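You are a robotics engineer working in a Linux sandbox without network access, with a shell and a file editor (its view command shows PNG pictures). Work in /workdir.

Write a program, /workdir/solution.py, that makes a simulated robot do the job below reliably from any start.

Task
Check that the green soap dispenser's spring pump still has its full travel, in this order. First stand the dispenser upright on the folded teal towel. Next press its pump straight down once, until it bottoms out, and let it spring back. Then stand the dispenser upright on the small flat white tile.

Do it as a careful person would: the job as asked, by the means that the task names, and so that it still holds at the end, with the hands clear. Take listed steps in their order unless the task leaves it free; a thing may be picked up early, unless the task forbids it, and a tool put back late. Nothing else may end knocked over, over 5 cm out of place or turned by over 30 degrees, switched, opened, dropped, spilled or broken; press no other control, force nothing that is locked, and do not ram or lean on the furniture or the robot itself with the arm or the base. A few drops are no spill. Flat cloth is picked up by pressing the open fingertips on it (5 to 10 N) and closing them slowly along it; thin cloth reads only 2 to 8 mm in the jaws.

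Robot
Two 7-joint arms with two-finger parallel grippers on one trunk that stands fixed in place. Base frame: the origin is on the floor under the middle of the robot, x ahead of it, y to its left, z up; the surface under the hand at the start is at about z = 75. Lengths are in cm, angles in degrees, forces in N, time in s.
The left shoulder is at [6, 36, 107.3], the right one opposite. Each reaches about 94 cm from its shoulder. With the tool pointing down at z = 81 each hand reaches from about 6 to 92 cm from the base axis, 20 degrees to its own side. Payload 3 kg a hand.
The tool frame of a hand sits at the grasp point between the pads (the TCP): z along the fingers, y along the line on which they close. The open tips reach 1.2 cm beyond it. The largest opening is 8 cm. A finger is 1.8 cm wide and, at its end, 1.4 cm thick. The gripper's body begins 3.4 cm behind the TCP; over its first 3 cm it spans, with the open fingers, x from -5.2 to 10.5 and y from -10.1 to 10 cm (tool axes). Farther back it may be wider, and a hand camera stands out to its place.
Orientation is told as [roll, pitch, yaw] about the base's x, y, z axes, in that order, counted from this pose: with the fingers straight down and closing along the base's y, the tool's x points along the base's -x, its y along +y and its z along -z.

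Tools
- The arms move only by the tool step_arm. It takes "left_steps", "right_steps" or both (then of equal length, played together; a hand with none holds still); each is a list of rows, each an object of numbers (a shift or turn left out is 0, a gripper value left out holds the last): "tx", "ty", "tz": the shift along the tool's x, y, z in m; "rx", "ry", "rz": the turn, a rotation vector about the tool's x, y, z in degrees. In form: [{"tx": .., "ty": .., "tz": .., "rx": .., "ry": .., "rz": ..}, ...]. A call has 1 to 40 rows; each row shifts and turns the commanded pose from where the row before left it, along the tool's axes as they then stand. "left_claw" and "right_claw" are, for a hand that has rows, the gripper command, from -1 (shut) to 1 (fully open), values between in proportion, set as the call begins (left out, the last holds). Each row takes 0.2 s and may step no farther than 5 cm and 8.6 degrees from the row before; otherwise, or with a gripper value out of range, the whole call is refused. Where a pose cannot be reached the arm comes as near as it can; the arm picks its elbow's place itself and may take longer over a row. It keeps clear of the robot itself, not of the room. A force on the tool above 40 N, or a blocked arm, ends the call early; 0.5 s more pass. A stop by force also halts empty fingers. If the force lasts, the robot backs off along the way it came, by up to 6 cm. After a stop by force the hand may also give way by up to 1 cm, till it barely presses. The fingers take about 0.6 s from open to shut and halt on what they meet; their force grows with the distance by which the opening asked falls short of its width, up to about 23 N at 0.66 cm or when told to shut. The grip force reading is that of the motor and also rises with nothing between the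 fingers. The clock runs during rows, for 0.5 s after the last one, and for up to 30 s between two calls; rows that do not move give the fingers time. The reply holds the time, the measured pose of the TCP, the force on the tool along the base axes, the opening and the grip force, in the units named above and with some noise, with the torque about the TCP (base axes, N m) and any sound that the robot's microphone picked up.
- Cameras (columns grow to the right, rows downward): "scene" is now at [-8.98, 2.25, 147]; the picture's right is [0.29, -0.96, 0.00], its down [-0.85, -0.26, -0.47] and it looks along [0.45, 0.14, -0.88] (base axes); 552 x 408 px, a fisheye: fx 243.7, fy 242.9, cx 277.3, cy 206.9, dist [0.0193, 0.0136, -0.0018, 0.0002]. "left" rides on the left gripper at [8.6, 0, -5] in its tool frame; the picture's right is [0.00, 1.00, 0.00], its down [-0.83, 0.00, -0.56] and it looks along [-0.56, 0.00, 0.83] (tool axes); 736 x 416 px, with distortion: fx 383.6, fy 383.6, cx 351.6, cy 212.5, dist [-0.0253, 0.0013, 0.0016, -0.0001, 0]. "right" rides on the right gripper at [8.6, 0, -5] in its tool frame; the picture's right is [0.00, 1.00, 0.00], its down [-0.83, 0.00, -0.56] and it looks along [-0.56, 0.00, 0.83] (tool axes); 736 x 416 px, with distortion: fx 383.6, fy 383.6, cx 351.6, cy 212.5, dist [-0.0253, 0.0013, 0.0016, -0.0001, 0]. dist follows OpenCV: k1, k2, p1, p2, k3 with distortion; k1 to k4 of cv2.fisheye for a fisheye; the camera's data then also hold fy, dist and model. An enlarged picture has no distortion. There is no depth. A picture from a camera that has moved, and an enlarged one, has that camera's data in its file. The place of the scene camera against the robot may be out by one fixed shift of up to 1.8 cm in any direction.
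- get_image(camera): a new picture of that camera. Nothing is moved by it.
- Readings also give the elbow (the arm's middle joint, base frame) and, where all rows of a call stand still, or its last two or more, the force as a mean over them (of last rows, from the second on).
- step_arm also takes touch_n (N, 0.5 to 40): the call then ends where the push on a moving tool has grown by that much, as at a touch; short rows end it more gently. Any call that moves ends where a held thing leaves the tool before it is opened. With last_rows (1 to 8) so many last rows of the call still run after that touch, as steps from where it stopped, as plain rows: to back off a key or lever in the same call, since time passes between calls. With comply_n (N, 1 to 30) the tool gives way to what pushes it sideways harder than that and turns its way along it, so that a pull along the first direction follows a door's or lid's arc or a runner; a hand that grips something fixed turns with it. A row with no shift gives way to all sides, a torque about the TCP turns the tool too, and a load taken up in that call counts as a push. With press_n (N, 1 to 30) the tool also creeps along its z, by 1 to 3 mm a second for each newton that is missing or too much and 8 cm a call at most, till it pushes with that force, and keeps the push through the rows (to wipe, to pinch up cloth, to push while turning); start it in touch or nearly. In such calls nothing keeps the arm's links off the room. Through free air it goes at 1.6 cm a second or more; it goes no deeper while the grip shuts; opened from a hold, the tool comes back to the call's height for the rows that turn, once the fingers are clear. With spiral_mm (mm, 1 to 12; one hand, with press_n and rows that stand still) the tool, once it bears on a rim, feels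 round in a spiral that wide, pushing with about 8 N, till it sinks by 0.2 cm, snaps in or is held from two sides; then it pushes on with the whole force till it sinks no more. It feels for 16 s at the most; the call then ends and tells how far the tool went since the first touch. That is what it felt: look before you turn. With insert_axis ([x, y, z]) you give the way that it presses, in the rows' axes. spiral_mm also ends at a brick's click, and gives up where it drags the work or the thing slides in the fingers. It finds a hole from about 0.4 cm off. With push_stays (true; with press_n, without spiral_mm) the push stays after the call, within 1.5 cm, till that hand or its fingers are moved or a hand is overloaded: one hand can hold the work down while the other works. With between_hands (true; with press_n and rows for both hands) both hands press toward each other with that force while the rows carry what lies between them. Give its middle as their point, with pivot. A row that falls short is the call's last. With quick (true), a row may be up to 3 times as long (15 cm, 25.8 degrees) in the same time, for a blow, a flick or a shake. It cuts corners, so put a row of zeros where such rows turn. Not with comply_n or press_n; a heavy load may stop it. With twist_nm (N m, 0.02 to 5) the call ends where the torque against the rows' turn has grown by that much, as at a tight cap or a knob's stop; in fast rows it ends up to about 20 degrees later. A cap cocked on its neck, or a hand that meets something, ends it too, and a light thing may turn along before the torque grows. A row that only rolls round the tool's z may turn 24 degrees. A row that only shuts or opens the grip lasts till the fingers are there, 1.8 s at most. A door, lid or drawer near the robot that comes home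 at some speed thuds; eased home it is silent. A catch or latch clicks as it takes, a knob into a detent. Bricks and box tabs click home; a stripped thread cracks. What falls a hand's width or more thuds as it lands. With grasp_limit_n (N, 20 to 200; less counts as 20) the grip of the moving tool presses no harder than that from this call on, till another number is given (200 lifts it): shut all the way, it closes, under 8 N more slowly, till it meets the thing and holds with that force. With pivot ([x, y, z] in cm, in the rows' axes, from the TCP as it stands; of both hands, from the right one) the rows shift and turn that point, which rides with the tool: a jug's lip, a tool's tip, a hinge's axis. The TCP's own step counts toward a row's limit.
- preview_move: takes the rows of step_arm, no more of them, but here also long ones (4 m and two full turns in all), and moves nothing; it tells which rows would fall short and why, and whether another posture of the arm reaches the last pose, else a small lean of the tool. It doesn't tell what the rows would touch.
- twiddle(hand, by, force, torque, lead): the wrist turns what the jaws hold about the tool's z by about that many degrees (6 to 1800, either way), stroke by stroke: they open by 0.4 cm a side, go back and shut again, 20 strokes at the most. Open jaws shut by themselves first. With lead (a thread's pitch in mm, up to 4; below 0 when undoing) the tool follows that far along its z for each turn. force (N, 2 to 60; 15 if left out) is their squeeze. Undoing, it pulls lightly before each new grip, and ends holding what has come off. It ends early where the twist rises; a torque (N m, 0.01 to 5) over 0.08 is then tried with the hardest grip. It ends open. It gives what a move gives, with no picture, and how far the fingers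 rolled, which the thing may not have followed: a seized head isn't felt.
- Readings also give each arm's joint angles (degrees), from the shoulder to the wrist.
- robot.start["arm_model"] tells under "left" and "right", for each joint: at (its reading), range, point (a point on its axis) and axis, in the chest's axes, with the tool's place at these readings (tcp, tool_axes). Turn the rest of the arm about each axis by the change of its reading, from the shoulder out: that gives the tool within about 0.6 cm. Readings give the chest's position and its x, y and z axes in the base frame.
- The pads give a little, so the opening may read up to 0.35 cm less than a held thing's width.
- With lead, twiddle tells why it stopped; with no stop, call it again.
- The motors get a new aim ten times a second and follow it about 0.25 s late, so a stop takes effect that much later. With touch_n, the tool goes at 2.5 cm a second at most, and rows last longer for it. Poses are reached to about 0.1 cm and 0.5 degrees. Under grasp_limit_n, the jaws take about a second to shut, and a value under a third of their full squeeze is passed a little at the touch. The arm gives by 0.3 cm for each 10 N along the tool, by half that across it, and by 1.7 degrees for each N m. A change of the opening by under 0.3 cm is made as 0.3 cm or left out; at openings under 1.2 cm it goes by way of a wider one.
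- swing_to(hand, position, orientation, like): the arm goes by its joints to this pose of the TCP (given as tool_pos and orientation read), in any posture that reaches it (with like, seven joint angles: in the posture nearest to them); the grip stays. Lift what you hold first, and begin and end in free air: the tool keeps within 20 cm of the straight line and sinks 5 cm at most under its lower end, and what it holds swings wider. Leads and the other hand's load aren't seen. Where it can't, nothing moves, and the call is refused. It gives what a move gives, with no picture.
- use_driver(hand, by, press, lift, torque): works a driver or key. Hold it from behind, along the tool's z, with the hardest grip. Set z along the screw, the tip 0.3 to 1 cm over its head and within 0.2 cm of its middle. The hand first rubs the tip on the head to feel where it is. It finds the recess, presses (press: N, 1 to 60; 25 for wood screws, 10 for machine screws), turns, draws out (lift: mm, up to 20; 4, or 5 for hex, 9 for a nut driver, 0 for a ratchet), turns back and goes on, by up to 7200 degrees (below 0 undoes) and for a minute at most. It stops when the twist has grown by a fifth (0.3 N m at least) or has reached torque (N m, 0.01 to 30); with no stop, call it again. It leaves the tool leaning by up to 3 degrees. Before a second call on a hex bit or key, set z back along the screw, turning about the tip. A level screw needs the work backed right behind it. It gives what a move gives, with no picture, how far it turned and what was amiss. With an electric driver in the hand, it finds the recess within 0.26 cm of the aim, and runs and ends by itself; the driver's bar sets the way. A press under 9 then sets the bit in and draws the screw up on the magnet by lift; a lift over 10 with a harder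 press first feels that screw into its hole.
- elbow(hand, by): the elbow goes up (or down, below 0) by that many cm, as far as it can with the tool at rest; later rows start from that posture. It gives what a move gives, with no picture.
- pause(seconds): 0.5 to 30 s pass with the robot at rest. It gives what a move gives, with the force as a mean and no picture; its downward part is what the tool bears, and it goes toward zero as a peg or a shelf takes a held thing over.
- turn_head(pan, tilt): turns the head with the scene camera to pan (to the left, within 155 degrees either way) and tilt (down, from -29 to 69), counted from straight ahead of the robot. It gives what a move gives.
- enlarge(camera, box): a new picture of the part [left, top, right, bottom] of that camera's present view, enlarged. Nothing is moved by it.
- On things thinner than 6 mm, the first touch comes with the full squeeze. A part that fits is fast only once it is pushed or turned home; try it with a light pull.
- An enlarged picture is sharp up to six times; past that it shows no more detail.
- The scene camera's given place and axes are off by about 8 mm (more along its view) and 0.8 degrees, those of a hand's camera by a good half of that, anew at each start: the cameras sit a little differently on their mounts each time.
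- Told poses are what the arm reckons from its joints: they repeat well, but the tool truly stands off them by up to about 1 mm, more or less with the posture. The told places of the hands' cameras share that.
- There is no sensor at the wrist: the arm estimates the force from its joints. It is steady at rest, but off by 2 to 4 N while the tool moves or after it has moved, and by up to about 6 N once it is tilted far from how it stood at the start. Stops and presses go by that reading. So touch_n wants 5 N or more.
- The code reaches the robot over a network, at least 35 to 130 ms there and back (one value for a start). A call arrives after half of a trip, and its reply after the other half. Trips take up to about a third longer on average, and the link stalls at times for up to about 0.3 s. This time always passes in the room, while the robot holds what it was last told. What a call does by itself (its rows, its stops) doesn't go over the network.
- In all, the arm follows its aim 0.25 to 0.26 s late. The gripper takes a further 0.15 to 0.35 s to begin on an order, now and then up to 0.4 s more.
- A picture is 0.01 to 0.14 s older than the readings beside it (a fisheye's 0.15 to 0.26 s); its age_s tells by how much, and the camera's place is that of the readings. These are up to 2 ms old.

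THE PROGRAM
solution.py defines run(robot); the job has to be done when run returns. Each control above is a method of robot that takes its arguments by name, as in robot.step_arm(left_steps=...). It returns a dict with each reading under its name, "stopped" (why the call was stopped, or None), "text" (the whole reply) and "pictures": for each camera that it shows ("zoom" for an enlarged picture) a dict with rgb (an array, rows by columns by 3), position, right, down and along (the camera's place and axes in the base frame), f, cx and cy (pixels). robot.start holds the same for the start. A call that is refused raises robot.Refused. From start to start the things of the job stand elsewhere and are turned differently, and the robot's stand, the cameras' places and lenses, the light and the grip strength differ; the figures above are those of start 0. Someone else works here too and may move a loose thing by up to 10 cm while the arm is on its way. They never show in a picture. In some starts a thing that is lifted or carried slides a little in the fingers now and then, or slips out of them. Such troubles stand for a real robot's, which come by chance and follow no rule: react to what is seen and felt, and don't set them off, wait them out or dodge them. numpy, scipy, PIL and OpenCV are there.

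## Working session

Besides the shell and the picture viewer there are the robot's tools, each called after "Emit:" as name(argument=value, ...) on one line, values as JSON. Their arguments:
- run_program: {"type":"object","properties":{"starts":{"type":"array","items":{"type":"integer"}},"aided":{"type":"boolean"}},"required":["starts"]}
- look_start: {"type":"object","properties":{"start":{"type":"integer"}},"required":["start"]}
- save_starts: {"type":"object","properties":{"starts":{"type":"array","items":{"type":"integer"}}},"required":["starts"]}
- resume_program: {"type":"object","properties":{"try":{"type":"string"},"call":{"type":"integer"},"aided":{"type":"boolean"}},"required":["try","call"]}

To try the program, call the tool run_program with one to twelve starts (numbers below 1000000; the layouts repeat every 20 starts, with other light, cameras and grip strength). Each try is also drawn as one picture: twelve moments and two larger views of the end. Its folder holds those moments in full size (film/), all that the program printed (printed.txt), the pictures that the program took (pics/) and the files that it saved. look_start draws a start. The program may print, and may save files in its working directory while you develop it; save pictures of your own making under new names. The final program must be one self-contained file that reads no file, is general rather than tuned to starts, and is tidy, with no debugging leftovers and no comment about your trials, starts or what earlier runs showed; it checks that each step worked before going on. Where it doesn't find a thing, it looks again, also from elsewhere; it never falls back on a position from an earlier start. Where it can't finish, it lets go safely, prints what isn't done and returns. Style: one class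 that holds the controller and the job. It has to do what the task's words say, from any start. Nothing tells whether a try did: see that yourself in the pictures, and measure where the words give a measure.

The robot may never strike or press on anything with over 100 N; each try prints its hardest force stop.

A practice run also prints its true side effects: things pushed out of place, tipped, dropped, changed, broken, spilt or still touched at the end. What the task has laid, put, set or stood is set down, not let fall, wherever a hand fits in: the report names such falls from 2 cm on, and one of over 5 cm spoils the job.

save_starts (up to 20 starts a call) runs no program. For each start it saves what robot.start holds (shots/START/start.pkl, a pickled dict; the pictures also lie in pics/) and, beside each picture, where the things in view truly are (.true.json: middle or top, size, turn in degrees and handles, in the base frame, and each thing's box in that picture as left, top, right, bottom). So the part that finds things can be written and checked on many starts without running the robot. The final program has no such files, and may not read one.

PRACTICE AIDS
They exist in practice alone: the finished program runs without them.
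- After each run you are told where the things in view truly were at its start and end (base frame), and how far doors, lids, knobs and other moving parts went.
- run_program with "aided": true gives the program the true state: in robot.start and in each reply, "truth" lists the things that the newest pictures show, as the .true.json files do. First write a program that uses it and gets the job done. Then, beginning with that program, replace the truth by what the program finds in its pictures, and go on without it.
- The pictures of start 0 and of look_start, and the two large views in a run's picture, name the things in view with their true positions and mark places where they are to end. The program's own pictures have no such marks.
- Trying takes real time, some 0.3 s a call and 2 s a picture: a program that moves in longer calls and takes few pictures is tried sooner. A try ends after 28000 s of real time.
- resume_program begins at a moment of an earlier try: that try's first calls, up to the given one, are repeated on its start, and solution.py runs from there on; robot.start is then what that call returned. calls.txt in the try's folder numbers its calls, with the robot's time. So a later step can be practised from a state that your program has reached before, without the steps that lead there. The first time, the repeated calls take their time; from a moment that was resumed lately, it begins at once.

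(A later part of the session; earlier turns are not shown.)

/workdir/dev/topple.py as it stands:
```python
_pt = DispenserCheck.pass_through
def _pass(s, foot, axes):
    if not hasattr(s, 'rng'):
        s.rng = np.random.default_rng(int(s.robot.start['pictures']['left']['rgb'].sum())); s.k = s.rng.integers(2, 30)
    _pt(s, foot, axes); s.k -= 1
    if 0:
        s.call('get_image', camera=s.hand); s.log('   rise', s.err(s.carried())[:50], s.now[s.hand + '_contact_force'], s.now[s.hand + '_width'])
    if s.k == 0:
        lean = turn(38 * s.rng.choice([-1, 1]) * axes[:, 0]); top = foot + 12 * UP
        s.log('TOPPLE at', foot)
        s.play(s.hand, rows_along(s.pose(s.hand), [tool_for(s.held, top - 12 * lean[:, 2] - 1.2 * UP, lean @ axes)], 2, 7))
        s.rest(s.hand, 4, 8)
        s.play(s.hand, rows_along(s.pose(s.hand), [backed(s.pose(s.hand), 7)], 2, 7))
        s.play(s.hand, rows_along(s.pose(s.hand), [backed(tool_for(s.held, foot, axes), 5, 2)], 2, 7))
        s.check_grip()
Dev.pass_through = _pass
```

Emit:
run_program(starts=[220,221,222,223,232,235,236,237], aided=true)

```text
start 220: the program ran to its end; ended at 236 s after 214 calls; force stops 0; side effects: none; picture: runs/021_start220/film.png
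truly, at the start (base frame, cm): soap dispenser middle [59.6, 35.9, 81.8], turned -123.0 degrees; folded hand towel middle [53.6, -5.0, 77.7], turned 156.0 degrees; soap dispenser pump middle [60.2, 36.7, 90.8], slid to -0.0 (shut 0.0, open 1.3); swatch tile middle [60.5, -31.8, 75.3], turned 8.0 degrees
truly, at the end (base frame, cm): soap dispenser middle [60.5, -31.9, 82.5], turned 6.0 degrees; folded hand towel middle [53.6, -5.0, 77.7], turned 156.0 degrees; soap dispenser pump middle [59.5, -32.0, 91.4], slid to -0.0 (shut 0.0, open 1.3); swatch tile middle [60.5, -31.8, 75.3], turned 8.0 degrees
truly, parts that move: soap dispenser pump slides from 0 (shut) to 13 (open) mm: -0 at the start, -0 to 13 on the way, -0 at the end; powder compact lid turns from 0 (shut) to 125 (open) degrees: 110 at the start, 110 to 110 on the way, 110 at the end; mirror head turns from 0 (shut) to 50 (open) degrees: 0 at the start, 0 to 0 on the way, 0 at the end; mirror light button slides from 0 (shut) to 2 (open) mm: -0 at the start, -0 to -0 on the way, -0 at the end; top left desk drawer slides from 0 (shut) to 380 (open) mm: 0 at the start, 0 to 0 on the way, 0 at the end
Setback: the towel has moved.
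The pump bottomed out 1.2 cm down (full travel: 1.3 cm) and sprang back.
Setback: the tile is not where it was.
All steps are done.

start 221: the program ran to its end; ended at 166 s after 151 calls; force stops 0; side effects: none; picture: runs/021_start221/film.png
truly, at the start (base frame, cm): soap dispenser middle [47.3, 23.5, 81.8], turned 70.0 degrees; folded hand towel middle [74.9, -10.4, 77.7], turned 107.0 degrees; soap dispenser pump middle [47.0, 22.6, 90.8], slid to -0.0 (shut 0.0, open 1.3); swatch tile middle [51.6, -11.8, 75.3], turned -53.0 degrees; locking flap middle [96.3, -26.8, 89.3], turned to -0.0 degrees (shut 0.0, open 100.0); powder compact lid middle [68.0, 21.2, 79.9], turned to 110.0 degrees (shut 0.0, open 125.0); stained powder puff middle [83.1, -39.3, 77.9]; powder puff middle [83.2, -40.5, 77.8]
truly, at the end (base frame, cm): soap dispenser middle [51.6, -11.9, 82.5], turned 127.0 degrees; folded hand towel middle [74.9, -10.4, 77.7], turned 107.0 degrees; soap dispenser pump middle [52.2, -12.7, 91.4], slid to -0.0 (shut 0.0, open 1.3); swatch tile middle [51.6, -11.8, 75.3], turned -53.0 degrees
truly, parts that move: soap dispenser pump slides from 0 (shut) to 13 (open) mm: -0 at the start, -0 to 13 on the way, -0 at the end; locking flap turns from 0 (shut) to 100 (open) degrees: -0 at the start, -0 to -0 on the way, -0 at the end; powder compact lid turns from 0 (shut) to 125 (open) degrees: 110 at the start, 110 to 110 on the way, 110 at the end; mirror head turns from 0 (shut) to 50 (open) degrees: 0 at the start, 0 to 0 on the way, 0 at the end; mirror light button slides from 0 (shut) to 2 (open) mm: -0 at the start, -0 to -0 on the way, -0 at the end; top left desk drawer slides from 0 (shut) to 380 (open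) mm: 0 at the start, 0 to 0 on the way, 0 at the end
Setback: things are not as they were.
The pump bottomed out 1.2 cm down (full travel: 1.3 cm) and sprang back.
All steps are done.

start 222: the program ran to its end; ended at 160 s after 143 calls; force stops 0; side effects: none; picture: runs/021_start222/film.png
truly, at the start (base frame, cm): soap dispenser middle [60.3, 44.2, 81.8], turned 15.0 degrees; folded hand towel middle [64.3, 7.8, 77.7], turned -62.0 degrees; soap dispenser pump middle [59.3, 43.9, 90.8], slid to -0.0 (shut 0.0, open 1.3); swatch tile middle [45.5, -20.0, 75.3], turned 27.0 degrees
truly, at the end (base frame, cm): soap dispenser middle [45.6, -20.0, 82.5], turned 27.0 degrees; folded hand towel middle [64.3, 7.8, 77.7], turned -62.0 degrees; soap dispenser pump middle [44.8, -20.5, 91.4], slid to -0.0 (shut 0.0, open 1.3); swatch tile middle [45.5, -20.0, 75.3], turned 27.0 degrees
truly, parts that move: soap dispenser pump slides from 0 (shut) to 13 (open) mm: -0 at the start, -0 to 13 on the way, -0 at the end; powder compact lid turns from 0 (shut) to 125 (open) degrees: 110 at the start, 110 to 110 on the way, 110 at the end; sanitiser start button slides from 0 (shut) to 2 (open) mm: -0 at the start, -0 to -0 on the way, -0 at the end; mirror head turns from 0 (shut) to 50 (open) degrees: 0 at the start, 0 to 0 on the way, 0 at the end; top left desk drawer slides from 0 (shut) to 380 (open) mm: 0 at the start, 0 to 0 on the way, 0 at the end; mirror light button slides from 0 (shut) to 2 (open) mm: -0 at the start, -0 to -0 on the way, -0 at the end; sanitiser lid turns from 0 (shut) to 105 (open) degrees: -0 at the start, -0 to -0 on the way, -0 at the end; contour palette lid turns from 0 (shut) to 125 (open) degrees: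 -0 at the start, -0 to -0 on the way, -0 at the end
Setback: the dispenser is not where it was.
The pump bottomed out 1.2 cm down (full travel: 1.3 cm) and sprang back.
All steps are done.

start 223: the program ran to its end; ended at 202 s after 176 calls; force stops 0; side effects: none; picture: runs/021_start223/film.png
truly, at the start (base frame, cm): soap dispenser middle [73.4, 21.8, 81.8], turned 26.0 degrees; folded hand towel middle [82.9, -10.5, 77.7], turned 68.0 degrees; soap dispenser pump middle [72.5, 21.4, 90.8], slid to -0.0 (shut 0.0, open 1.3); swatch tile middle [70.9, -36.5, 75.3], turned 138.0 degrees
truly, at the end (base frame, cm): soap dispenser middle [70.9, -36.6, 82.5], turned 138.0 degrees; folded hand towel middle [82.9, -10.5, 77.7], turned 68.0 degrees; soap dispenser pump middle [71.6, -37.2, 91.4], slid to -0.0 (shut 0.0, open 1.3); swatch tile middle [70.9, -36.5, 75.3], turned 138.0 degrees
truly, parts that move: soap dispenser pump slides from 0 (shut) to 13 (open) mm: -0 at the start, -0 to 13 on the way, -0 at the end; powder compact lid turns from 0 (shut) to 125 (open) degrees: 110.1 at the start, 110.1 to 110.1 on the way, 110.1 at the end; mirror head turns from 0 (shut) to 50 (open) degrees: 0 at the start, 0 to 0 on the way, 0 at the end; mirror light button slides from 0 (shut) to 2 (open) mm: -0 at the start, -0 to -0 on the way, -0 at the end; top left desk drawer slides from 0 (shut) to 380 (open) mm: 0 at the start, 0 to 0 on the way, 0 at the end; sanitiser lid turns from 0 (shut) to 105 (open) degrees: -0 at the start, -0 to -0 on the way, -0 at the end
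Setback: the dispenser is not where it was.
The pump bottomed out 1.2 cm down (full travel: 1.3 cm) and sprang back.
All steps are done.

start 232: the program ran to its end; ended at 140 s after 138 calls; force stops 0; side effects: none; picture: runs/021_start232/film.png
truly, at the start (base frame, cm): soap dispenser middle [65.8, 15.5, 81.8], turned -13.0 degrees; folded hand towel middle [60.4, -5.2, 77.7], turned 34.0 degrees; soap dispenser pump middle [64.8, 15.7, 90.8], slid to -0.0 (shut 0.0, open 1.3); swatch tile middle [54.8, -44.5, 75.3], turned 118.0 degrees; powder compact lid middle [86.1, 26.2, 79.9], turned to 110.0 degrees (shut 0.0, open 125.0)
truly, at the end (base frame, cm): soap dispenser middle [55.0, -44.1, 82.4], turned -67.0 degrees; folded hand towel middle [60.4, -5.2, 77.7], turned 34.0 degrees; soap dispenser pump middle [54.6, -43.2, 91.4], slid to -0.0 (shut 0.0, open 1.3); swatch tile middle [54.8, -44.5, 75.3], turned 118.0 degrees
truly, parts that move: soap dispenser pump slides from 0 (shut) to 13 (open) mm: -0 at the start, -0 to 13 on the way, -0 at the end; powder compact lid turns from 0 (shut) to 125 (open) degrees: 110 at the start, 110 to 110 on the way, 110 at the end; mirror head turns from 0 (shut) to 50 (open) degrees: 0 at the start, 0 to 0 on the way, 0 at the end; mirror light button slides from 0 (shut) to 2 (open) mm: -0 at the start, -0 to -0 on the way, -0 at the end; carry handle turns from 0 (shut) to 90 (open) degrees: 41.6 at the start, 41.6 to 41.6 on the way, 41.6 at the end; puff case lid turns from 0 (shut) to 184 (open) degrees: 184 at the start, 184 to 184 on the way, 184 at the end
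The pump bottomed out 1.2 cm down (full travel: 1.3 cm) and sprang back.
All steps are done.

start 235: the program ran to its end; ended at 150 s after 131 calls; force stops 0; side effects: none; picture: runs/021_start235/film.png
truly, at the start (base frame, cm): soap dispenser middle [52.5, -6.5, 81.8], turned 0.0 degrees; folded hand towel middle [73.2, 2.8, 77.7], turned 135.0 degrees; soap dispenser pump middle [51.5, -6.5, 90.8], slid to -0.0 (shut 0.0, open 1.3); swatch tile middle [56.9, -30.6, 75.3], turned -151.0 degrees; powder compact lid middle [70.8, 26.2, 79.9], turned to 110.0 degrees (shut 0.0, open 125.0); powder compact middle [65.2, 27.0, 75.6], turned -98.0 degrees; lipstick cap middle [80.0, 41.0, 80.1], turned -89.0 degrees; mirror head middle [98.2, 38.0, 96.0], turned to 0.0 degrees (shut 0.0, open 50.0); lipstick middle [80.0, 41.0, 78.3], turned -89.0 degrees; lid middle [75.5, 51.5, 79.8], turned -70.0 degrees
truly, at the end (base frame, cm): soap dispenser middle [56.8, -30.7, 82.5], turned 30.0 degrees; folded hand towel middle [73.2, 2.8, 77.7], turned 135.0 degrees; soap dispenser pump middle [56.0, -31.2, 91.4], slid to -0.0 (shut 0.0, open 1.3); swatch tile middle [56.9, -30.6, 75.3], turned -151.0 degrees
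truly, parts that move: soap dispenser pump slides from 0 (shut) to 13 (open) mm: -0 at the start, -0 to 13 on the way, -0 at the end; powder compact lid turns from 0 (shut) to 125 (open) degrees: 110 at the start, 110 to 110 on the way, 110 at the end; mirror head turns from 0 (shut) to 50 (open) degrees: 0 at the start, 0 to 0 on the way, 0 at the end; carry handle turns from 0 (shut) to 90 (open) degrees: 41.6 at the start, 41.6 to 41.6 on the way, 41.6 at the end; puff case lid turns from 0 (shut) to 184 (open) degrees: 184 at the start, 184 to 184 on the way, 184 at the end
Setback: things are not as they were.
The pump bottomed out 1.2 cm down (full travel: 1.3 cm) and sprang back.
All steps are done.

start 236: the program ran to its end; ended at 142 s after 123 calls; force stops 0; side effects: none; picture: runs/021_start236/film.png
truly, at the start (base frame, cm): soap dispenser middle [57.7, 21.6, 81.8], turned 157.0 degrees; folded hand towel middle [78.4, 13.8, 77.7], turned 169.0 degrees; soap dispenser pump middle [58.6, 21.2, 90.8], slid to -0.0 (shut 0.0, open 1.3); swatch tile middle [71.2, -40.1, 75.3], turned 146.0 degrees; stained powder puff middle [88.1, -34.3, 77.9]; powder puff middle [88.2, -35.5, 77.8]
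truly, at the end (base frame, cm): soap dispenser middle [71.1, -40.0, 82.5], turned 146.0 degrees; folded hand towel middle [78.4, 13.8, 77.7], turned 169.0 degrees; soap dispenser pump middle [72.0, -40.6, 91.4], slid to -0.0 (shut 0.0, open 1.3); swatch tile middle [71.2, -40.1, 75.3], turned 146.0 degrees
truly, parts that move: soap dispenser pump slides from 0 (shut) to 13 (open) mm: -0 at the start, -0 to 13 on the way, -0 at the end; powder compact lid turns from 0 (shut) to 125 (open) degrees: 110 at the start, 110 to 110 on the way, 110 at the end; top left desk drawer slides from 0 (shut) to 380 (open) mm: 0 at the start, 0 to 0 on the way, 0 at the end; mirror light button slides from 0 (shut) to 2 (open) mm: -0 at the start, -0 to -0 on the way, -0 at the end; carry handle turns from 0 (shut) to 90 (open) degrees: 41.6 at the start, 41.6 to 41.6 on the way, 41.6 at the end; puff case lid turns from 0 (shut) to 184 (open) degrees: 184 at the start, 184 to 184 on the way, 184 at the end
The pump bottomed out 1.2 cm down (full travel: 1.3 cm) and sprang back.
All steps are done.

start 237: the program ran to its end; ended at 173 s after 148 calls; force stops 0; side effects: none; picture: runs/021_start237/film.png
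truly, at the start (base frame, cm): soap dispenser middle [36.5, 13.5, 81.8], turned -138.0 degrees; folded hand towel middle [57.2, 3.7, 77.7], turned -82.0 degrees; soap dispenser pump middle [37.2, 14.2, 90.8], slid to -0.0 (shut 0.0, open 1.3); swatch tile middle [58.6, -15.6, 75.3], turned -15.0 degrees; powder compact lid middle [75.6, 37.6, 79.9], turned to 110.0 degrees (shut 0.0, open 125.0); powder compact middle [70.0, 38.4, 75.6], turned -98.0 degrees; lipstick cap middle [80.0, 41.0, 80.1], turned -89.0 degrees
truly, at the end (base frame, cm): soap dispenser middle [58.6, -15.6, 82.5], turned 165.0 degrees; folded hand towel middle [57.2, 3.7, 77.7], turned -82.0 degrees; soap dispenser pump middle [59.5, -15.9, 91.4], slid to -0.0 (shut 0.0, open 1.3); swatch tile middle [58.6, -15.6, 75.3], turned -15.0 degrees
truly, parts that move: soap dispenser pump slides from 0 (shut) to 13 (open) mm: -0 at the start, -0 to 13 on the way, -0 at the end; powder compact lid turns from 0 (shut) to 125 (open) degrees: 110 at the start, 110 to 110 on the way, 110 at the end
The pump bottomed out 1.2 cm down (full travel: 1.3 cm) and sprang back.
Setback: the tile is not where it was.
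All steps are done.
```

```bash
cd /workdir && grep -v "  p " runs/021_start232/log.txt | cut -c1-175 | tail -14; grep -h "END" runs/021*/log.txt; cat dev/ev4.py
```

```text
 115.6 sight_held  B[-0.1   0.13  0.48] y1.3 m0.00 t0.0/1 W[-0.79  0.59  0.  ] y1.5 m0.03 T[ 5.64 -7.46  0.  ] y-19.2 m0.00 hm0.00 3.0 37.1
 115.6 sight_held  B[-0.1   0.12  0.48] y1.2 m0.00 t0.0/1 W[-0.79  0.59  0.  ] y1.5 m0.03 T[ 5.64 -7.46  0.  ] y-19.2 m0.00 hm0.00 3.0 37.1
 118.1 sight_held  B[-0.08  0.13  0.45] y0.5 m0.00 t0.0/1 W[-0.79  0.59  0.  ] y1.5 m0.03 T[-0.13  0.3   0.  ] y0.0 m0.03 hm0.00 3.0 38.1
 120.2 sight_held  B[-0.14  0.05  0.93] y1.5 m0.00 t0.0/0 W[-0.79  0.59  0.  ] y1.5 m0.03 T[-0.13  0.3   0.  ] y0.0 m0.03 hm0.03 3.0 36.5
 122.3 sight_held  B[-0.09  0.03  0.89] y1.8 m0.00 t0.0/1 W[-0.79  0.59  0.  ] y1.5 m0.03 T[-0.13  0.3   0.  ] y0.0 m0.03 hm0.03 2.97 35.8
 123.5 sight_held  B[-0.06  0.    0.92] y2.1 m0.00 t0.0/3 W[-0.79  0.59  0.  ] y1.5 m0.03 T[-0.13  0.3   0.  ] y0.0 m0.03 hm0.03 2.97 36.0
 126.8   STOP stopped in row 9 (right hand): the force on the tool changed by as muc [-2.3, 2.0, 1.0]
 128.1   STOP stopped in row 3 (right hand): the force on the tool changed by as muc [-3.4, 1.2, 1.5]
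 133.3 set_down 76.63243706855258 7.94 0.0 [-21  17  -6 109  33  88  34] elb 135.1
 133.3 sight_bottle  B[-0.17  0.19  0.05] y0.7 m0.02 t0.0/0 W[-0.79  0.59  0.  ] y1.5 m0.03 T[-0.13  0.3   0.  ] y0.0 m0.03 cpu 0.1 
 135.8 sight_bottle  B[-0.23  0.27  0.05] y3.3 m0.01 t0.0/0 W[-0.79  0.59  0.  ] y1.5 m0.03 T[-0.13  0.3   0.  ] y0.0 m0.03 cpu 0.2 
 135.8 stands_on_tile  B[-0.23  0.27  0.05] y3.3 m0.01 t0.0/0 W[-0.79  0.59  0.  ] y1.5 m0.03 T[-0.22  0.28  0.  ] y-0.6 m0.17 cpu 0.3 True
 135.8 deliver True 7.94 0.1 [-26  24  -9  86  31 106  36] elb 132.8
 139.5 END [0.2 0.4 7.1] yaw -5.0 tilt 0
 235.7 END [ 0.  -0.1  7.2] yaw -2.0 tilt 0
 166.0 END [ 0.  -0.1  7.2] yaw 0.0 tilt 0
 159.9 END [0.1 0.  7.2] yaw 0.0 tilt 0
 202.4 END [ 0.  -0.1  7.2] yaw 0.0 tilt 0
 139.5 END [0.2 0.4 7.1] yaw -5.0 tilt 0
 149.8 END [-0.1 -0.1  7.2] yaw 1.0 tilt 0
 141.7 END [-0.1  0.1  7.2] yaw 0.0 tilt 0
 173.0 END [0.  0.  7.2] yaw 0.0 tilt 0
import sys; sys.path.insert(0,'dev')
from viz import *
from multiprocessing import Pool
def job(run):
    D=load(run); o=run+' '
    tt=next(e['truth']['swatch tile'] for e in D['P'][::-1] if 'swatch tile' in e['truth'])
    for e in [e for e in D['P'] if e['tag']=='survey'][:4]:
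        v=view(D,e); t=find_tile(v,v.position+(15,0,0),45)
        o+=' | None     ' if not t else ' | %4.1f m%.2f'%(apart(t.foot,np.array(tt['centre'])),t.misfit)
        if t:
            v=masked(v,[t.foot+np.array([(x,y,0) for x in(-7,7) for y in (-7,7)])]); t=find_tile(v,v.position+(15,0,0),45)
            if t: o+=' (false %s m%.2f)'%(t.foot[:2],t.misfit)
    return o+' %s'%tt['centre'][:2]
if __name__=='__main__':
    cv2.setNumThreads(1)
    with Pool(4) as p:
        for o in p.map(job,[r[5:] for pat in sys.argv[1:] for r in sorted(glob.glob('runs/'+pat))]): print(o)
```

```bash
cd /workdir && cat dev/main.py dev/hook.py dev/topple.py > solution.py; python -c "import solution"
```

```text
(no output)
```

Emit:
run_program(starts=[240,243,246,249,251,254,257,259], aided=true)

```text
start 240: the program ran to its end; ended at 198 s after 170 calls; force stops 0; side effects: none; picture: runs/022_start240/film.png
truly, at the start (base frame, cm): soap dispenser middle [59.6, 35.9, 81.8], turned -123.0 degrees; folded hand towel middle [53.6, -5.0, 77.7], turned 156.0 degrees; soap dispenser pump middle [60.2, 36.7, 90.8], slid to -0.0 (shut 0.0, open 1.3); swatch tile middle [60.5, -31.8, 75.3], turned 8.0 degrees
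truly, at the end (base frame, cm): soap dispenser middle [60.4, -32.0, 82.5], turned -173.0 degrees; folded hand towel middle [53.8, -4.6, 77.7], turned 159.0 degrees; soap dispenser pump middle [61.4, -31.8, 91.4], slid to -0.0 (shut 0.0, open 1.3); swatch tile middle [60.5, -31.8, 75.3], turned 8.0 degrees
truly, parts that move: soap dispenser pump slides from 0 (shut) to 13 (open) mm: -0 at the start, -0 to 13 on the way, -0 at the end; powder compact lid turns from 0 (shut) to 125 (open) degrees: 110 at the start, 110 to 110 on the way, 110 at the end; mirror head turns from 0 (shut) to 50 (open) degrees: 0 at the start, 0 to 0 on the way, 0 at the end; mirror light button slides from 0 (shut) to 2 (open) mm: -0 at the start, -0 to -0 on the way, -0 at the end; top left desk drawer slides from 0 (shut) to 380 (open) mm: 0 at the start, 0 to 0 on the way, 0 at the end; carry handle turns from 0 (shut) to 90 (open) degrees: 41.6 at the start, 41.6 to 41.6 on the way, 41.6 at the end; puff case lid turns from 0 (shut) to 184 (open) degrees: 184 at the start, 184 to 184 on the way, 184 at the end
The pump bottomed out 1.2 cm down (full travel: 1.3 cm) and sprang back.
Setback: the collar is not in the jaws.
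All steps are done.

start 243: the program ran to its end; ended at 201 s after 173 calls; force stops 0; side effects: none; picture: runs/022_start243/film.png
truly, at the start (base frame, cm): soap dispenser middle [73.4, 21.8, 81.8], turned 26.0 degrees; folded hand towel middle [82.9, -10.5, 77.7], turned 68.0 degrees; soap dispenser pump middle [72.5, 21.4, 90.8], slid to -0.0 (shut 0.0, open 1.3); swatch tile middle [70.9, -36.5, 75.3], turned 138.0 degrees
truly, at the end (base frame, cm): soap dispenser middle [71.2, -36.3, 82.5], turned 138.0 degrees; folded hand towel middle [82.9, -10.5, 77.7], turned 68.0 degrees; soap dispenser pump middle [71.9, -37.0, 91.4], slid to -0.0 (shut 0.0, open 1.3); swatch tile middle [70.9, -36.5, 75.3], turned 138.0 degrees
truly, parts that move: soap dispenser pump slides from 0 (shut) to 13 (open) mm: -0 at the start, -0 to 13 on the way, -0 at the end; powder compact lid turns from 0 (shut) to 125 (open) degrees: 110.1 at the start, 110.1 to 110.1 on the way, 110.1 at the end; mirror head turns from 0 (shut) to 50 (open) degrees: 0 at the start, 0 to 0 on the way, 0 at the end; mirror light button slides from 0 (shut) to 2 (open) mm: -0 at the start, -0 to -0 on the way, -0 at the end; top left desk drawer slides from 0 (shut) to 380 (open) mm: 0 at the start, 0 to 0 on the way, 0 at the end; sanitiser lid turns from 0 (shut) to 105 (open) degrees: -0 at the start, -0 to -0 on the way, -0 at the end; locking flap turns from 0 (shut) to 100 (open) degrees: -0 at the start, -0 to -0 on the way, -0 at the end; carry handle turns from 0 (shut) to 90 (open) degrees: 41.6 at the start, 41.6 to 41.6 on the way, 41.6 at the end
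Setback: the collar is not in the jaws.
The pump bottomed out 1.2 cm down (full travel: 1.3 cm) and sprang back.
All steps are done.

start 246: the program ran to its end; ended at 188 s after 230 calls; force stops 0; side effects: none; picture: runs/022_start246/film.png
truly, at the start (base frame, cm): soap dispenser middle [73.3, 3.1, 81.8], turned 25.0 degrees; folded hand towel middle [65.7, -20.4, 77.7], turned 40.0 degrees; soap dispenser pump middle [72.4, 2.7, 90.8], slid to -0.0 (shut 0.0, open 1.3); swatch tile middle [59.1, -48.1, 75.3], turned 162.0 degrees
truly, at the end (base frame, cm): soap dispenser middle [59.3, -48.0, 82.5], turned -19.0 degrees; folded hand towel middle [65.7, -20.4, 77.7], turned 40.0 degrees; soap dispenser pump middle [58.4, -47.7, 91.4], slid to -0.0 (shut 0.0, open 1.3); swatch tile middle [59.1, -48.1, 75.3], turned 162.0 degrees
truly, parts that move: soap dispenser pump slides from 0 (shut) to 13 (open) mm: -0 at the start, -0 to 13 on the way, -0 at the end; powder compact lid turns from 0 (shut) to 125 (open) degrees: 110 at the start, 110 to 110 on the way, 110 at the end; mirror head turns from 0 (shut) to 50 (open) degrees: 0 at the start, 0 to 0 on the way, 0 at the end; mirror light button slides from 0 (shut) to 2 (open) mm: -0 at the start, -0 to -0 on the way, -0 at the end; carry handle turns from 0 (shut) to 90 (open) degrees: 41.6 at the start, 41.6 to 41.6 on the way, 41.6 at the end; puff case lid turns from 0 (shut) to 184 (open) degrees: 184 at the start, 184 to 184 on the way, 184 at the end
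The pump bottomed out 1.2 cm down (full travel: 1.3 cm) and sprang back.
Setback: the collar is not in the jaws.
Setback: the right arm fell short.
Setback: no arm can carry the dispenser from there.
All steps are done.

start 249: the program ran to its end; ended at 200 s after 173 calls; force stops 0; side effects: none; picture: runs/022_start249/film.png
truly, at the start (base frame, cm): soap dispenser middle [50.5, 9.4, 81.8], turned 167.0 degrees; folded hand towel middle [74.2, -1.2, 77.7], turned -68.0 degrees; soap dispenser pump middle [51.5, 9.2, 90.8], slid to -0.0 (shut 0.0, open 1.3); swatch tile middle [49.8, -51.4, 75.3], turned -152.0 degrees; powder compact lid middle [72.7, 26.2, 79.9], turned to 110.0 degrees (shut 0.0, open 125.0)
truly, at the end (base frame, cm): soap dispenser middle [49.9, -51.5, 82.5], turned 28.0 degrees; folded hand towel middle [74.2, -1.2, 77.7], turned -68.0 degrees; soap dispenser pump middle [49.0, -51.9, 91.4], slid to -0.0 (shut 0.0, open 1.3); swatch tile middle [49.8, -51.4, 75.3], turned -152.0 degrees
truly, parts that move: soap dispenser pump slides from 0 (shut) to 13 (open) mm: -0 at the start, -0 to 13 on the way, -0 at the end; powder compact lid turns from 0 (shut) to 125 (open) degrees: 110 at the start, 110 to 110 on the way, 110 at the end; carry handle turns from 0 (shut) to 90 (open) degrees: 41.6 at the start, 41.6 to 41.6 on the way, 41.6 at the end; puff case lid turns from 0 (shut) to 184 (open) degrees: 184 at the start, 184 to 184 on the way, 184 at the end
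The pump bottomed out 1.2 cm down (full travel: 1.3 cm) and sprang back.
Setback: the collar is not in the jaws.
All steps are done.

start 251: the program ran to its end; ended at 192 s after 166 calls; force stops 0; side effects: none; picture: runs/022_start251/film.png
truly, at the start (base frame, cm): soap dispenser middle [51.4, 19.0, 81.8], turned -118.0 degrees; folded hand towel middle [73.2, -11.2, 77.7], turned 78.0 degrees; soap dispenser pump middle [51.9, 19.9, 90.8], slid to -0.0 (shut 0.0, open 1.3); swatch tile middle [49.8, -26.8, 75.3], turned -3.0 degrees; powder compact lid middle [70.8, 26.2, 79.9], turned to 110.1 degrees (shut 0.0, open 125.0); powder compact middle [65.2, 27.0, 75.6], turned -98.0 degrees
truly, at the end (base frame, cm): soap dispenser middle [49.9, -27.0, 82.5], turned 178.0 degrees; folded hand towel middle [73.2, -11.2, 77.7], turned 78.0 degrees; soap dispenser pump middle [50.9, -27.1, 91.4], slid to -0.0 (shut 0.0, open 1.3); swatch tile middle [49.8, -26.8, 75.3], turned -3.0 degrees
truly, parts that move: soap dispenser pump slides from 0 (shut) to 13 (open) mm: -0 at the start, -0 to 13 on the way, -0 at the end; powder compact lid turns from 0 (shut) to 125 (open) degrees: 110.1 at the start, 110.1 to 110.1 on the way, 110.1 at the end
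The pump bottomed out 1.1 cm down (full travel: 1.3 cm) and sprang back.
Setback: the collar is not in the jaws.
All steps are done.

start 254: the program ran to its end; ended at 274 s after 279 calls; force stops 0; side effects: none; picture: runs/022_start254/film.png
truly, at the start (base frame, cm): soap dispenser middle [61.3, 35.8, 81.8], turned -24.0 degrees; folded hand towel middle [84.8, -6.3, 77.7], turned 160.0 degrees; soap dispenser pump middle [60.4, 36.2, 90.8], slid to -0.0 (shut 0.0, open 1.3); swatch tile middle [50.7, -39.0, 75.3], turned -174.0 degrees
truly, at the end (base frame, cm): soap dispenser middle [50.7, -39.0, 82.5], turned 6.0 degrees; folded hand towel middle [84.8, -6.3, 77.7], turned 160.0 degrees; soap dispenser pump middle [49.7, -39.1, 91.4], slid to -0.0 (shut 0.0, open 1.3); swatch tile middle [50.7, -39.0, 75.3], turned -174.0 degrees
truly, parts that move: soap dispenser pump slides from 0 (shut) to 13 (open) mm: -0 at the start, -0 to 13 on the way, -0 at the end; powder compact lid turns from 0 (shut) to 125 (open) degrees: 110 at the start, 110 to 110 on the way, 110 at the end; mirror head turns from 0 (shut) to 50 (open) degrees: 0 at the start, 0 to 0 on the way, 0 at the end; locking flap turns from 0 (shut) to 100 (open) degrees: -0 at the start, -0 to -0 on the way, -0 at the end; mirror light button slides from 0 (shut) to 2 (open) mm: -0 at the start, -0 to -0 on the way, -0 at the end; sanitiser start button slides from 0 (shut) to 2 (open) mm: -0 at the start, -0 to -0 on the way, -0 at the end; top left desk drawer slides from 0 (shut) to 380 (open) mm: 0 at the start, 0 to 0 on the way, 0 at the end; contour palette lid turns from 0 (shut) to 125 (open) degrees: -0 at the start, -0 to -0 on the way, -0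 at the end
Setback: the collar is not in the jaws.
Setback: the left arm was stopped: stopped in row 2 (left hand): the held thing left the tool; the commanded pose is now the measured one.
Setback: the left arm was stopped: stopped in row 2 (left hand): the held thing left the tool; the commanded pose is now the measured one.
The pump bottomed out 1.2 cm down (full travel: 1.3 cm) and sprang back.
Setback: the right arm was stopped: stopped in row 2 (right hand): the held thing left the tool; the commanded pose is now the measured one.
All steps are done.

start 257: the program ran to its end; ended at 214 s after 174 calls; force stops 1, the hardest at 51 N; side effects: none; picture: runs/022_start257/film.png
truly, at the start (base frame, cm): soap dispenser middle [36.5, 13.5, 81.8], turned -138.0 degrees; folded hand towel middle [57.2, 3.7, 77.7], turned -82.0 degrees; soap dispenser pump middle [37.2, 14.1, 90.8], slid to -0.0 (shut 0.0, open 1.3); swatch tile middle [58.6, -15.6, 75.3], turned -15.0 degrees; powder compact lid middle [75.6, 37.6, 79.9], turned to 110.0 degrees (shut 0.0, open 125.0); mirror head middle [98.2, 38.0, 96.0], turned to 0.0 degrees (shut 0.0, open 50.0); lipstick cap middle [80.0, 41.0, 80.1], turned -89.0 degrees; powder compact middle [70.0, 38.4, 75.6], turned -98.0 degrees
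truly, at the end (base frame, cm): soap dispenser middle [58.8, -16.0, 82.5], turned 165.0 degrees; folded hand towel middle [58.2, 3.9, 77.7], turned -79.0 degrees; soap dispenser pump middle [59.7, -16.3, 91.4], slid to -0.0 (shut 0.0, open 1.3); swatch tile middle [58.6, -15.6, 75.3], turned -15.0 degrees
truly, parts that move: soap dispenser pump slides from 0 (shut) to 13 (open) mm: -0 at the start, -0 to 13 on the way, -0 at the end; powder compact lid turns from 0 (shut) to 125 (open) degrees: 110 at the start, 110 to 110 on the way, 110 at the end; mirror head turns from 0 (shut) to 50 (open) degrees: 0 at the start, 0 to 0 on the way, 0 at the end
Setback: the collar is not in the jaws.
Setback: the left arm was stopped: stopped in row 5 (left hand): the force on the tool passed its limit at 51 N (the readings are from after the stop); the commanded pose is now the measured one.
The pump bottomed out 1.2 cm down (full travel: 1.3 cm) and sprang back.
All steps are done.

start 259: the program ran to its end; ended at 752 s after 2741 calls; force stops 0; side effects: hand soap tipped; hand soap was dropped, not set down; picture: runs/022_start259/film.png
truly, at the start (base frame, cm): soap dispenser middle [58.2, 32.8, 81.8], turned -153.0 degrees; folded hand towel middle [75.9, 4.0, 77.7], turned 96.0 degrees; soap dispenser pump middle [59.1, 33.2, 90.8], slid to -0.0 (shut 0.0, open 1.3); swatch tile middle [67.4, -47.8, 75.3], turned -94.0 degrees; stained powder puff middle [83.1, -34.3, 77.9]; powder puff middle [83.2, -35.5, 77.8]; powder puff middle [83.8, -36.3, 77.9]; locking flap middle [96.3, -21.8, 89.3], turned to -0.0 degrees (shut 0.0, open 100.0); powder puff middle [84.0, -37.1, 78.0]; powder puff middle [83.7, -38.8, 77.7]
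truly, at the end (base frame, cm): soap dispenser middle [85.7, -22.2, 77.4], turned -34.0 degrees; folded hand towel middle [75.9, 4.0, 77.7], turned 96.0 degrees; soap dispenser pump middle [79.8, -29.1, 77.3], slid to -0.0 (shut 0.0, open 1.3); swatch tile middle [67.4, -47.8, 75.3], turned -94.0 degrees
truly, parts that move: soap dispenser pump slides from 0 (shut) to 13 (open) mm: -0 at the start, -0 to 13 on the way, -0 at the end; locking flap turns from 0 (shut) to 100 (open) degrees: -0 at the start, -0 to -0 on the way, -0 at the end; powder compact lid turns from 0 (shut) to 125 (open) degrees: 110.1 at the start, 110.1 to 110.1 on the way, 110.1 at the end; mirror head turns from 0 (shut) to 50 (open) degrees: 0 at the start, 0 to 0 on the way, 0 at the end; mirror light button slides from 0 (shut) to 2 (open) mm: -0 at the start, -0 to -0 on the way, -0 at the end; top left desk drawer slides from 0 (shut) to 380 (open) mm: 0 at the start, 0 to 0 on the way, 0 at the end
The pump bottomed out 1.2 cm down (full travel: 1.3 cm) and sprang back.
Setback: the collar is not in the jaws.
Setback: no arm can raise the dispenser from there.
Setback: no arm can raise the dispenser from there.
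Setback: no arm can raise the dispenser from there.
Setback: no arm can raise the dispenser from there.
Setback: no arm can raise the dispenser from there.
Setback: no arm can raise the dispenser from there.
Setback: no arm can raise the dispenser from there.
Setback: no arm can raise the dispenser from there.
Setback: no arm can raise the dispenser from there.
Setback: no arm can raise the dispenser from there.
Not done: stand the dispenser on the tile.
```

```bash
cd /workdir && python - <<'E'
import ast,re,collections
src=open('dev/main.py').read(); t=ast.parse(src)
use=collections.Counter(n.id for n in ast.walk(t) if isinstance(n,ast.Name) and isinstance(n.ctx,ast.Load))
use.update(n.attr for n in ast.walk(t) if isinstance(n,ast.Attribute) and isinstance(n.ctx,ast.Load))
for n in ast.walk(t):
    if isinstance(n,ast.FunctionDef):
        if not use[n.name] and n.name!='__init__': print('unused def',n.name)
        loads={m.id for m in ast.walk(n) if isinstance(m,ast.Name) and isinstance(m.ctx,ast.Load)}
        for m in ast.walk(n):
            if isinstance(m,ast.Name) and isinstance(m.ctx,ast.Store) and m.id not in loads and m.id!='_': print('unused local',n.name,m.id)
        for a in n.args.args:
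            if a.arg not in loads and a.arg!='self': print('unused arg',n.name,a.arg)
for n in t.body:
    if isinstance(n,ast.Assign) and not use[n.targets[0].id]: print('unused const',n.targets[0].id)
print([i+1 for i,l in enumerate(src.splitlines()) if len(l)>120], re.findall(r'truth|open\(|pickle|sleep',src))
E
cp dev/main.py solution.py; sed -n 1,48p solution.py; grep -n "^\s*# " solution.py
```

```text
[] []
"""Stand the soap dispenser on the towel, press its pump once, and stand it on the tile.

Lengths are in cm, angles in degrees, forces in N. A pose is a pair (position, axes as columns).
The hand cameras find dispenser, towel and tile by fitting their known shapes to the pictures.
The dispenser is held by its collar, with the fingers slanting down from behind the nozzle and
the hand camera on top, where it looks down on the work. It is carried low, so that it lands on
its foot if it slips.
"""
from itertools import product
from types import SimpleNamespace

import cv2
import numpy as np
from scipy import ndimage, optimize
from scipy.spatial.transform import Rotation

HANDS = ('left', 'right')
UP = np.array([0.0, 0.0, 1.0])
FINGERS_DOWN = np.diag([-1.0, 1.0, -1.0])

TABLE = 75.0                            # height of its top
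TOWEL = np.array([23.8, 17.6, 5.5])     # length, width, height
TILE = np.array([9.0, 6.0, 0.6])
COLLAR_WIDTH = 3.0
PUMP_TOP = 16.5                         # over the dispenser's foot
PUMP_TRAVEL = 1.3
FINGERTIP = np.array([-0.8, 0, 1.13])   # the lower edge of the slanting fingers, in the tool frame
ARM_STIFFNESS = 28.0                    # N per cm, upward

SLANT = 47.0                            # of the fingers, from the vertical
GRIP_HEIGHT = 12.75                     # of the grasp point over the dispenser's foot
HEAD_ABOVE_GRIP = 3.5                   # how far the dispenser sinks when the jaws catch it by its head
GRIP_OPENING = 2.35                     # full squeeze on the collar, yet wider than the pump's head
CLEARANCE = 2.0                         # under the foot of the carried dispenser
STRIDE = 3.0                            # carried between two checks of the grip
CLUTTER_HEIGHT = 10.0                   # assumed for other things on the table
TRAVEL_HEIGHT = 108.0                   # of an empty hand
SKEWS = np.arange(-90, 91, 10)          # between the nozzle and the fingers' heading
YAWS = np.arange(0, 360, 15)
VIEWPOINTS = np.array([[(58, 12), (58, -38)], [(44, 28), (44, -28)], [(42, 10), (42, -46)],
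                       [(64, 38), (64, -48)], [(66, 24), (66, -22)]])   # left and right hand
STEPS = ('stand the dispenser on the towel', 'press the pump', 'stand the dispenser on the tile')


# Geometry

def turn(vector):
    return Rotation.from_rotvec(vector, degrees=True).as_matrix()
45:# Geometry
151:# Shapes
191:# Pictures
499:    # Moving
566:    # Seeing
666:    # Planning
821:    # Handling
970:    # The job
```

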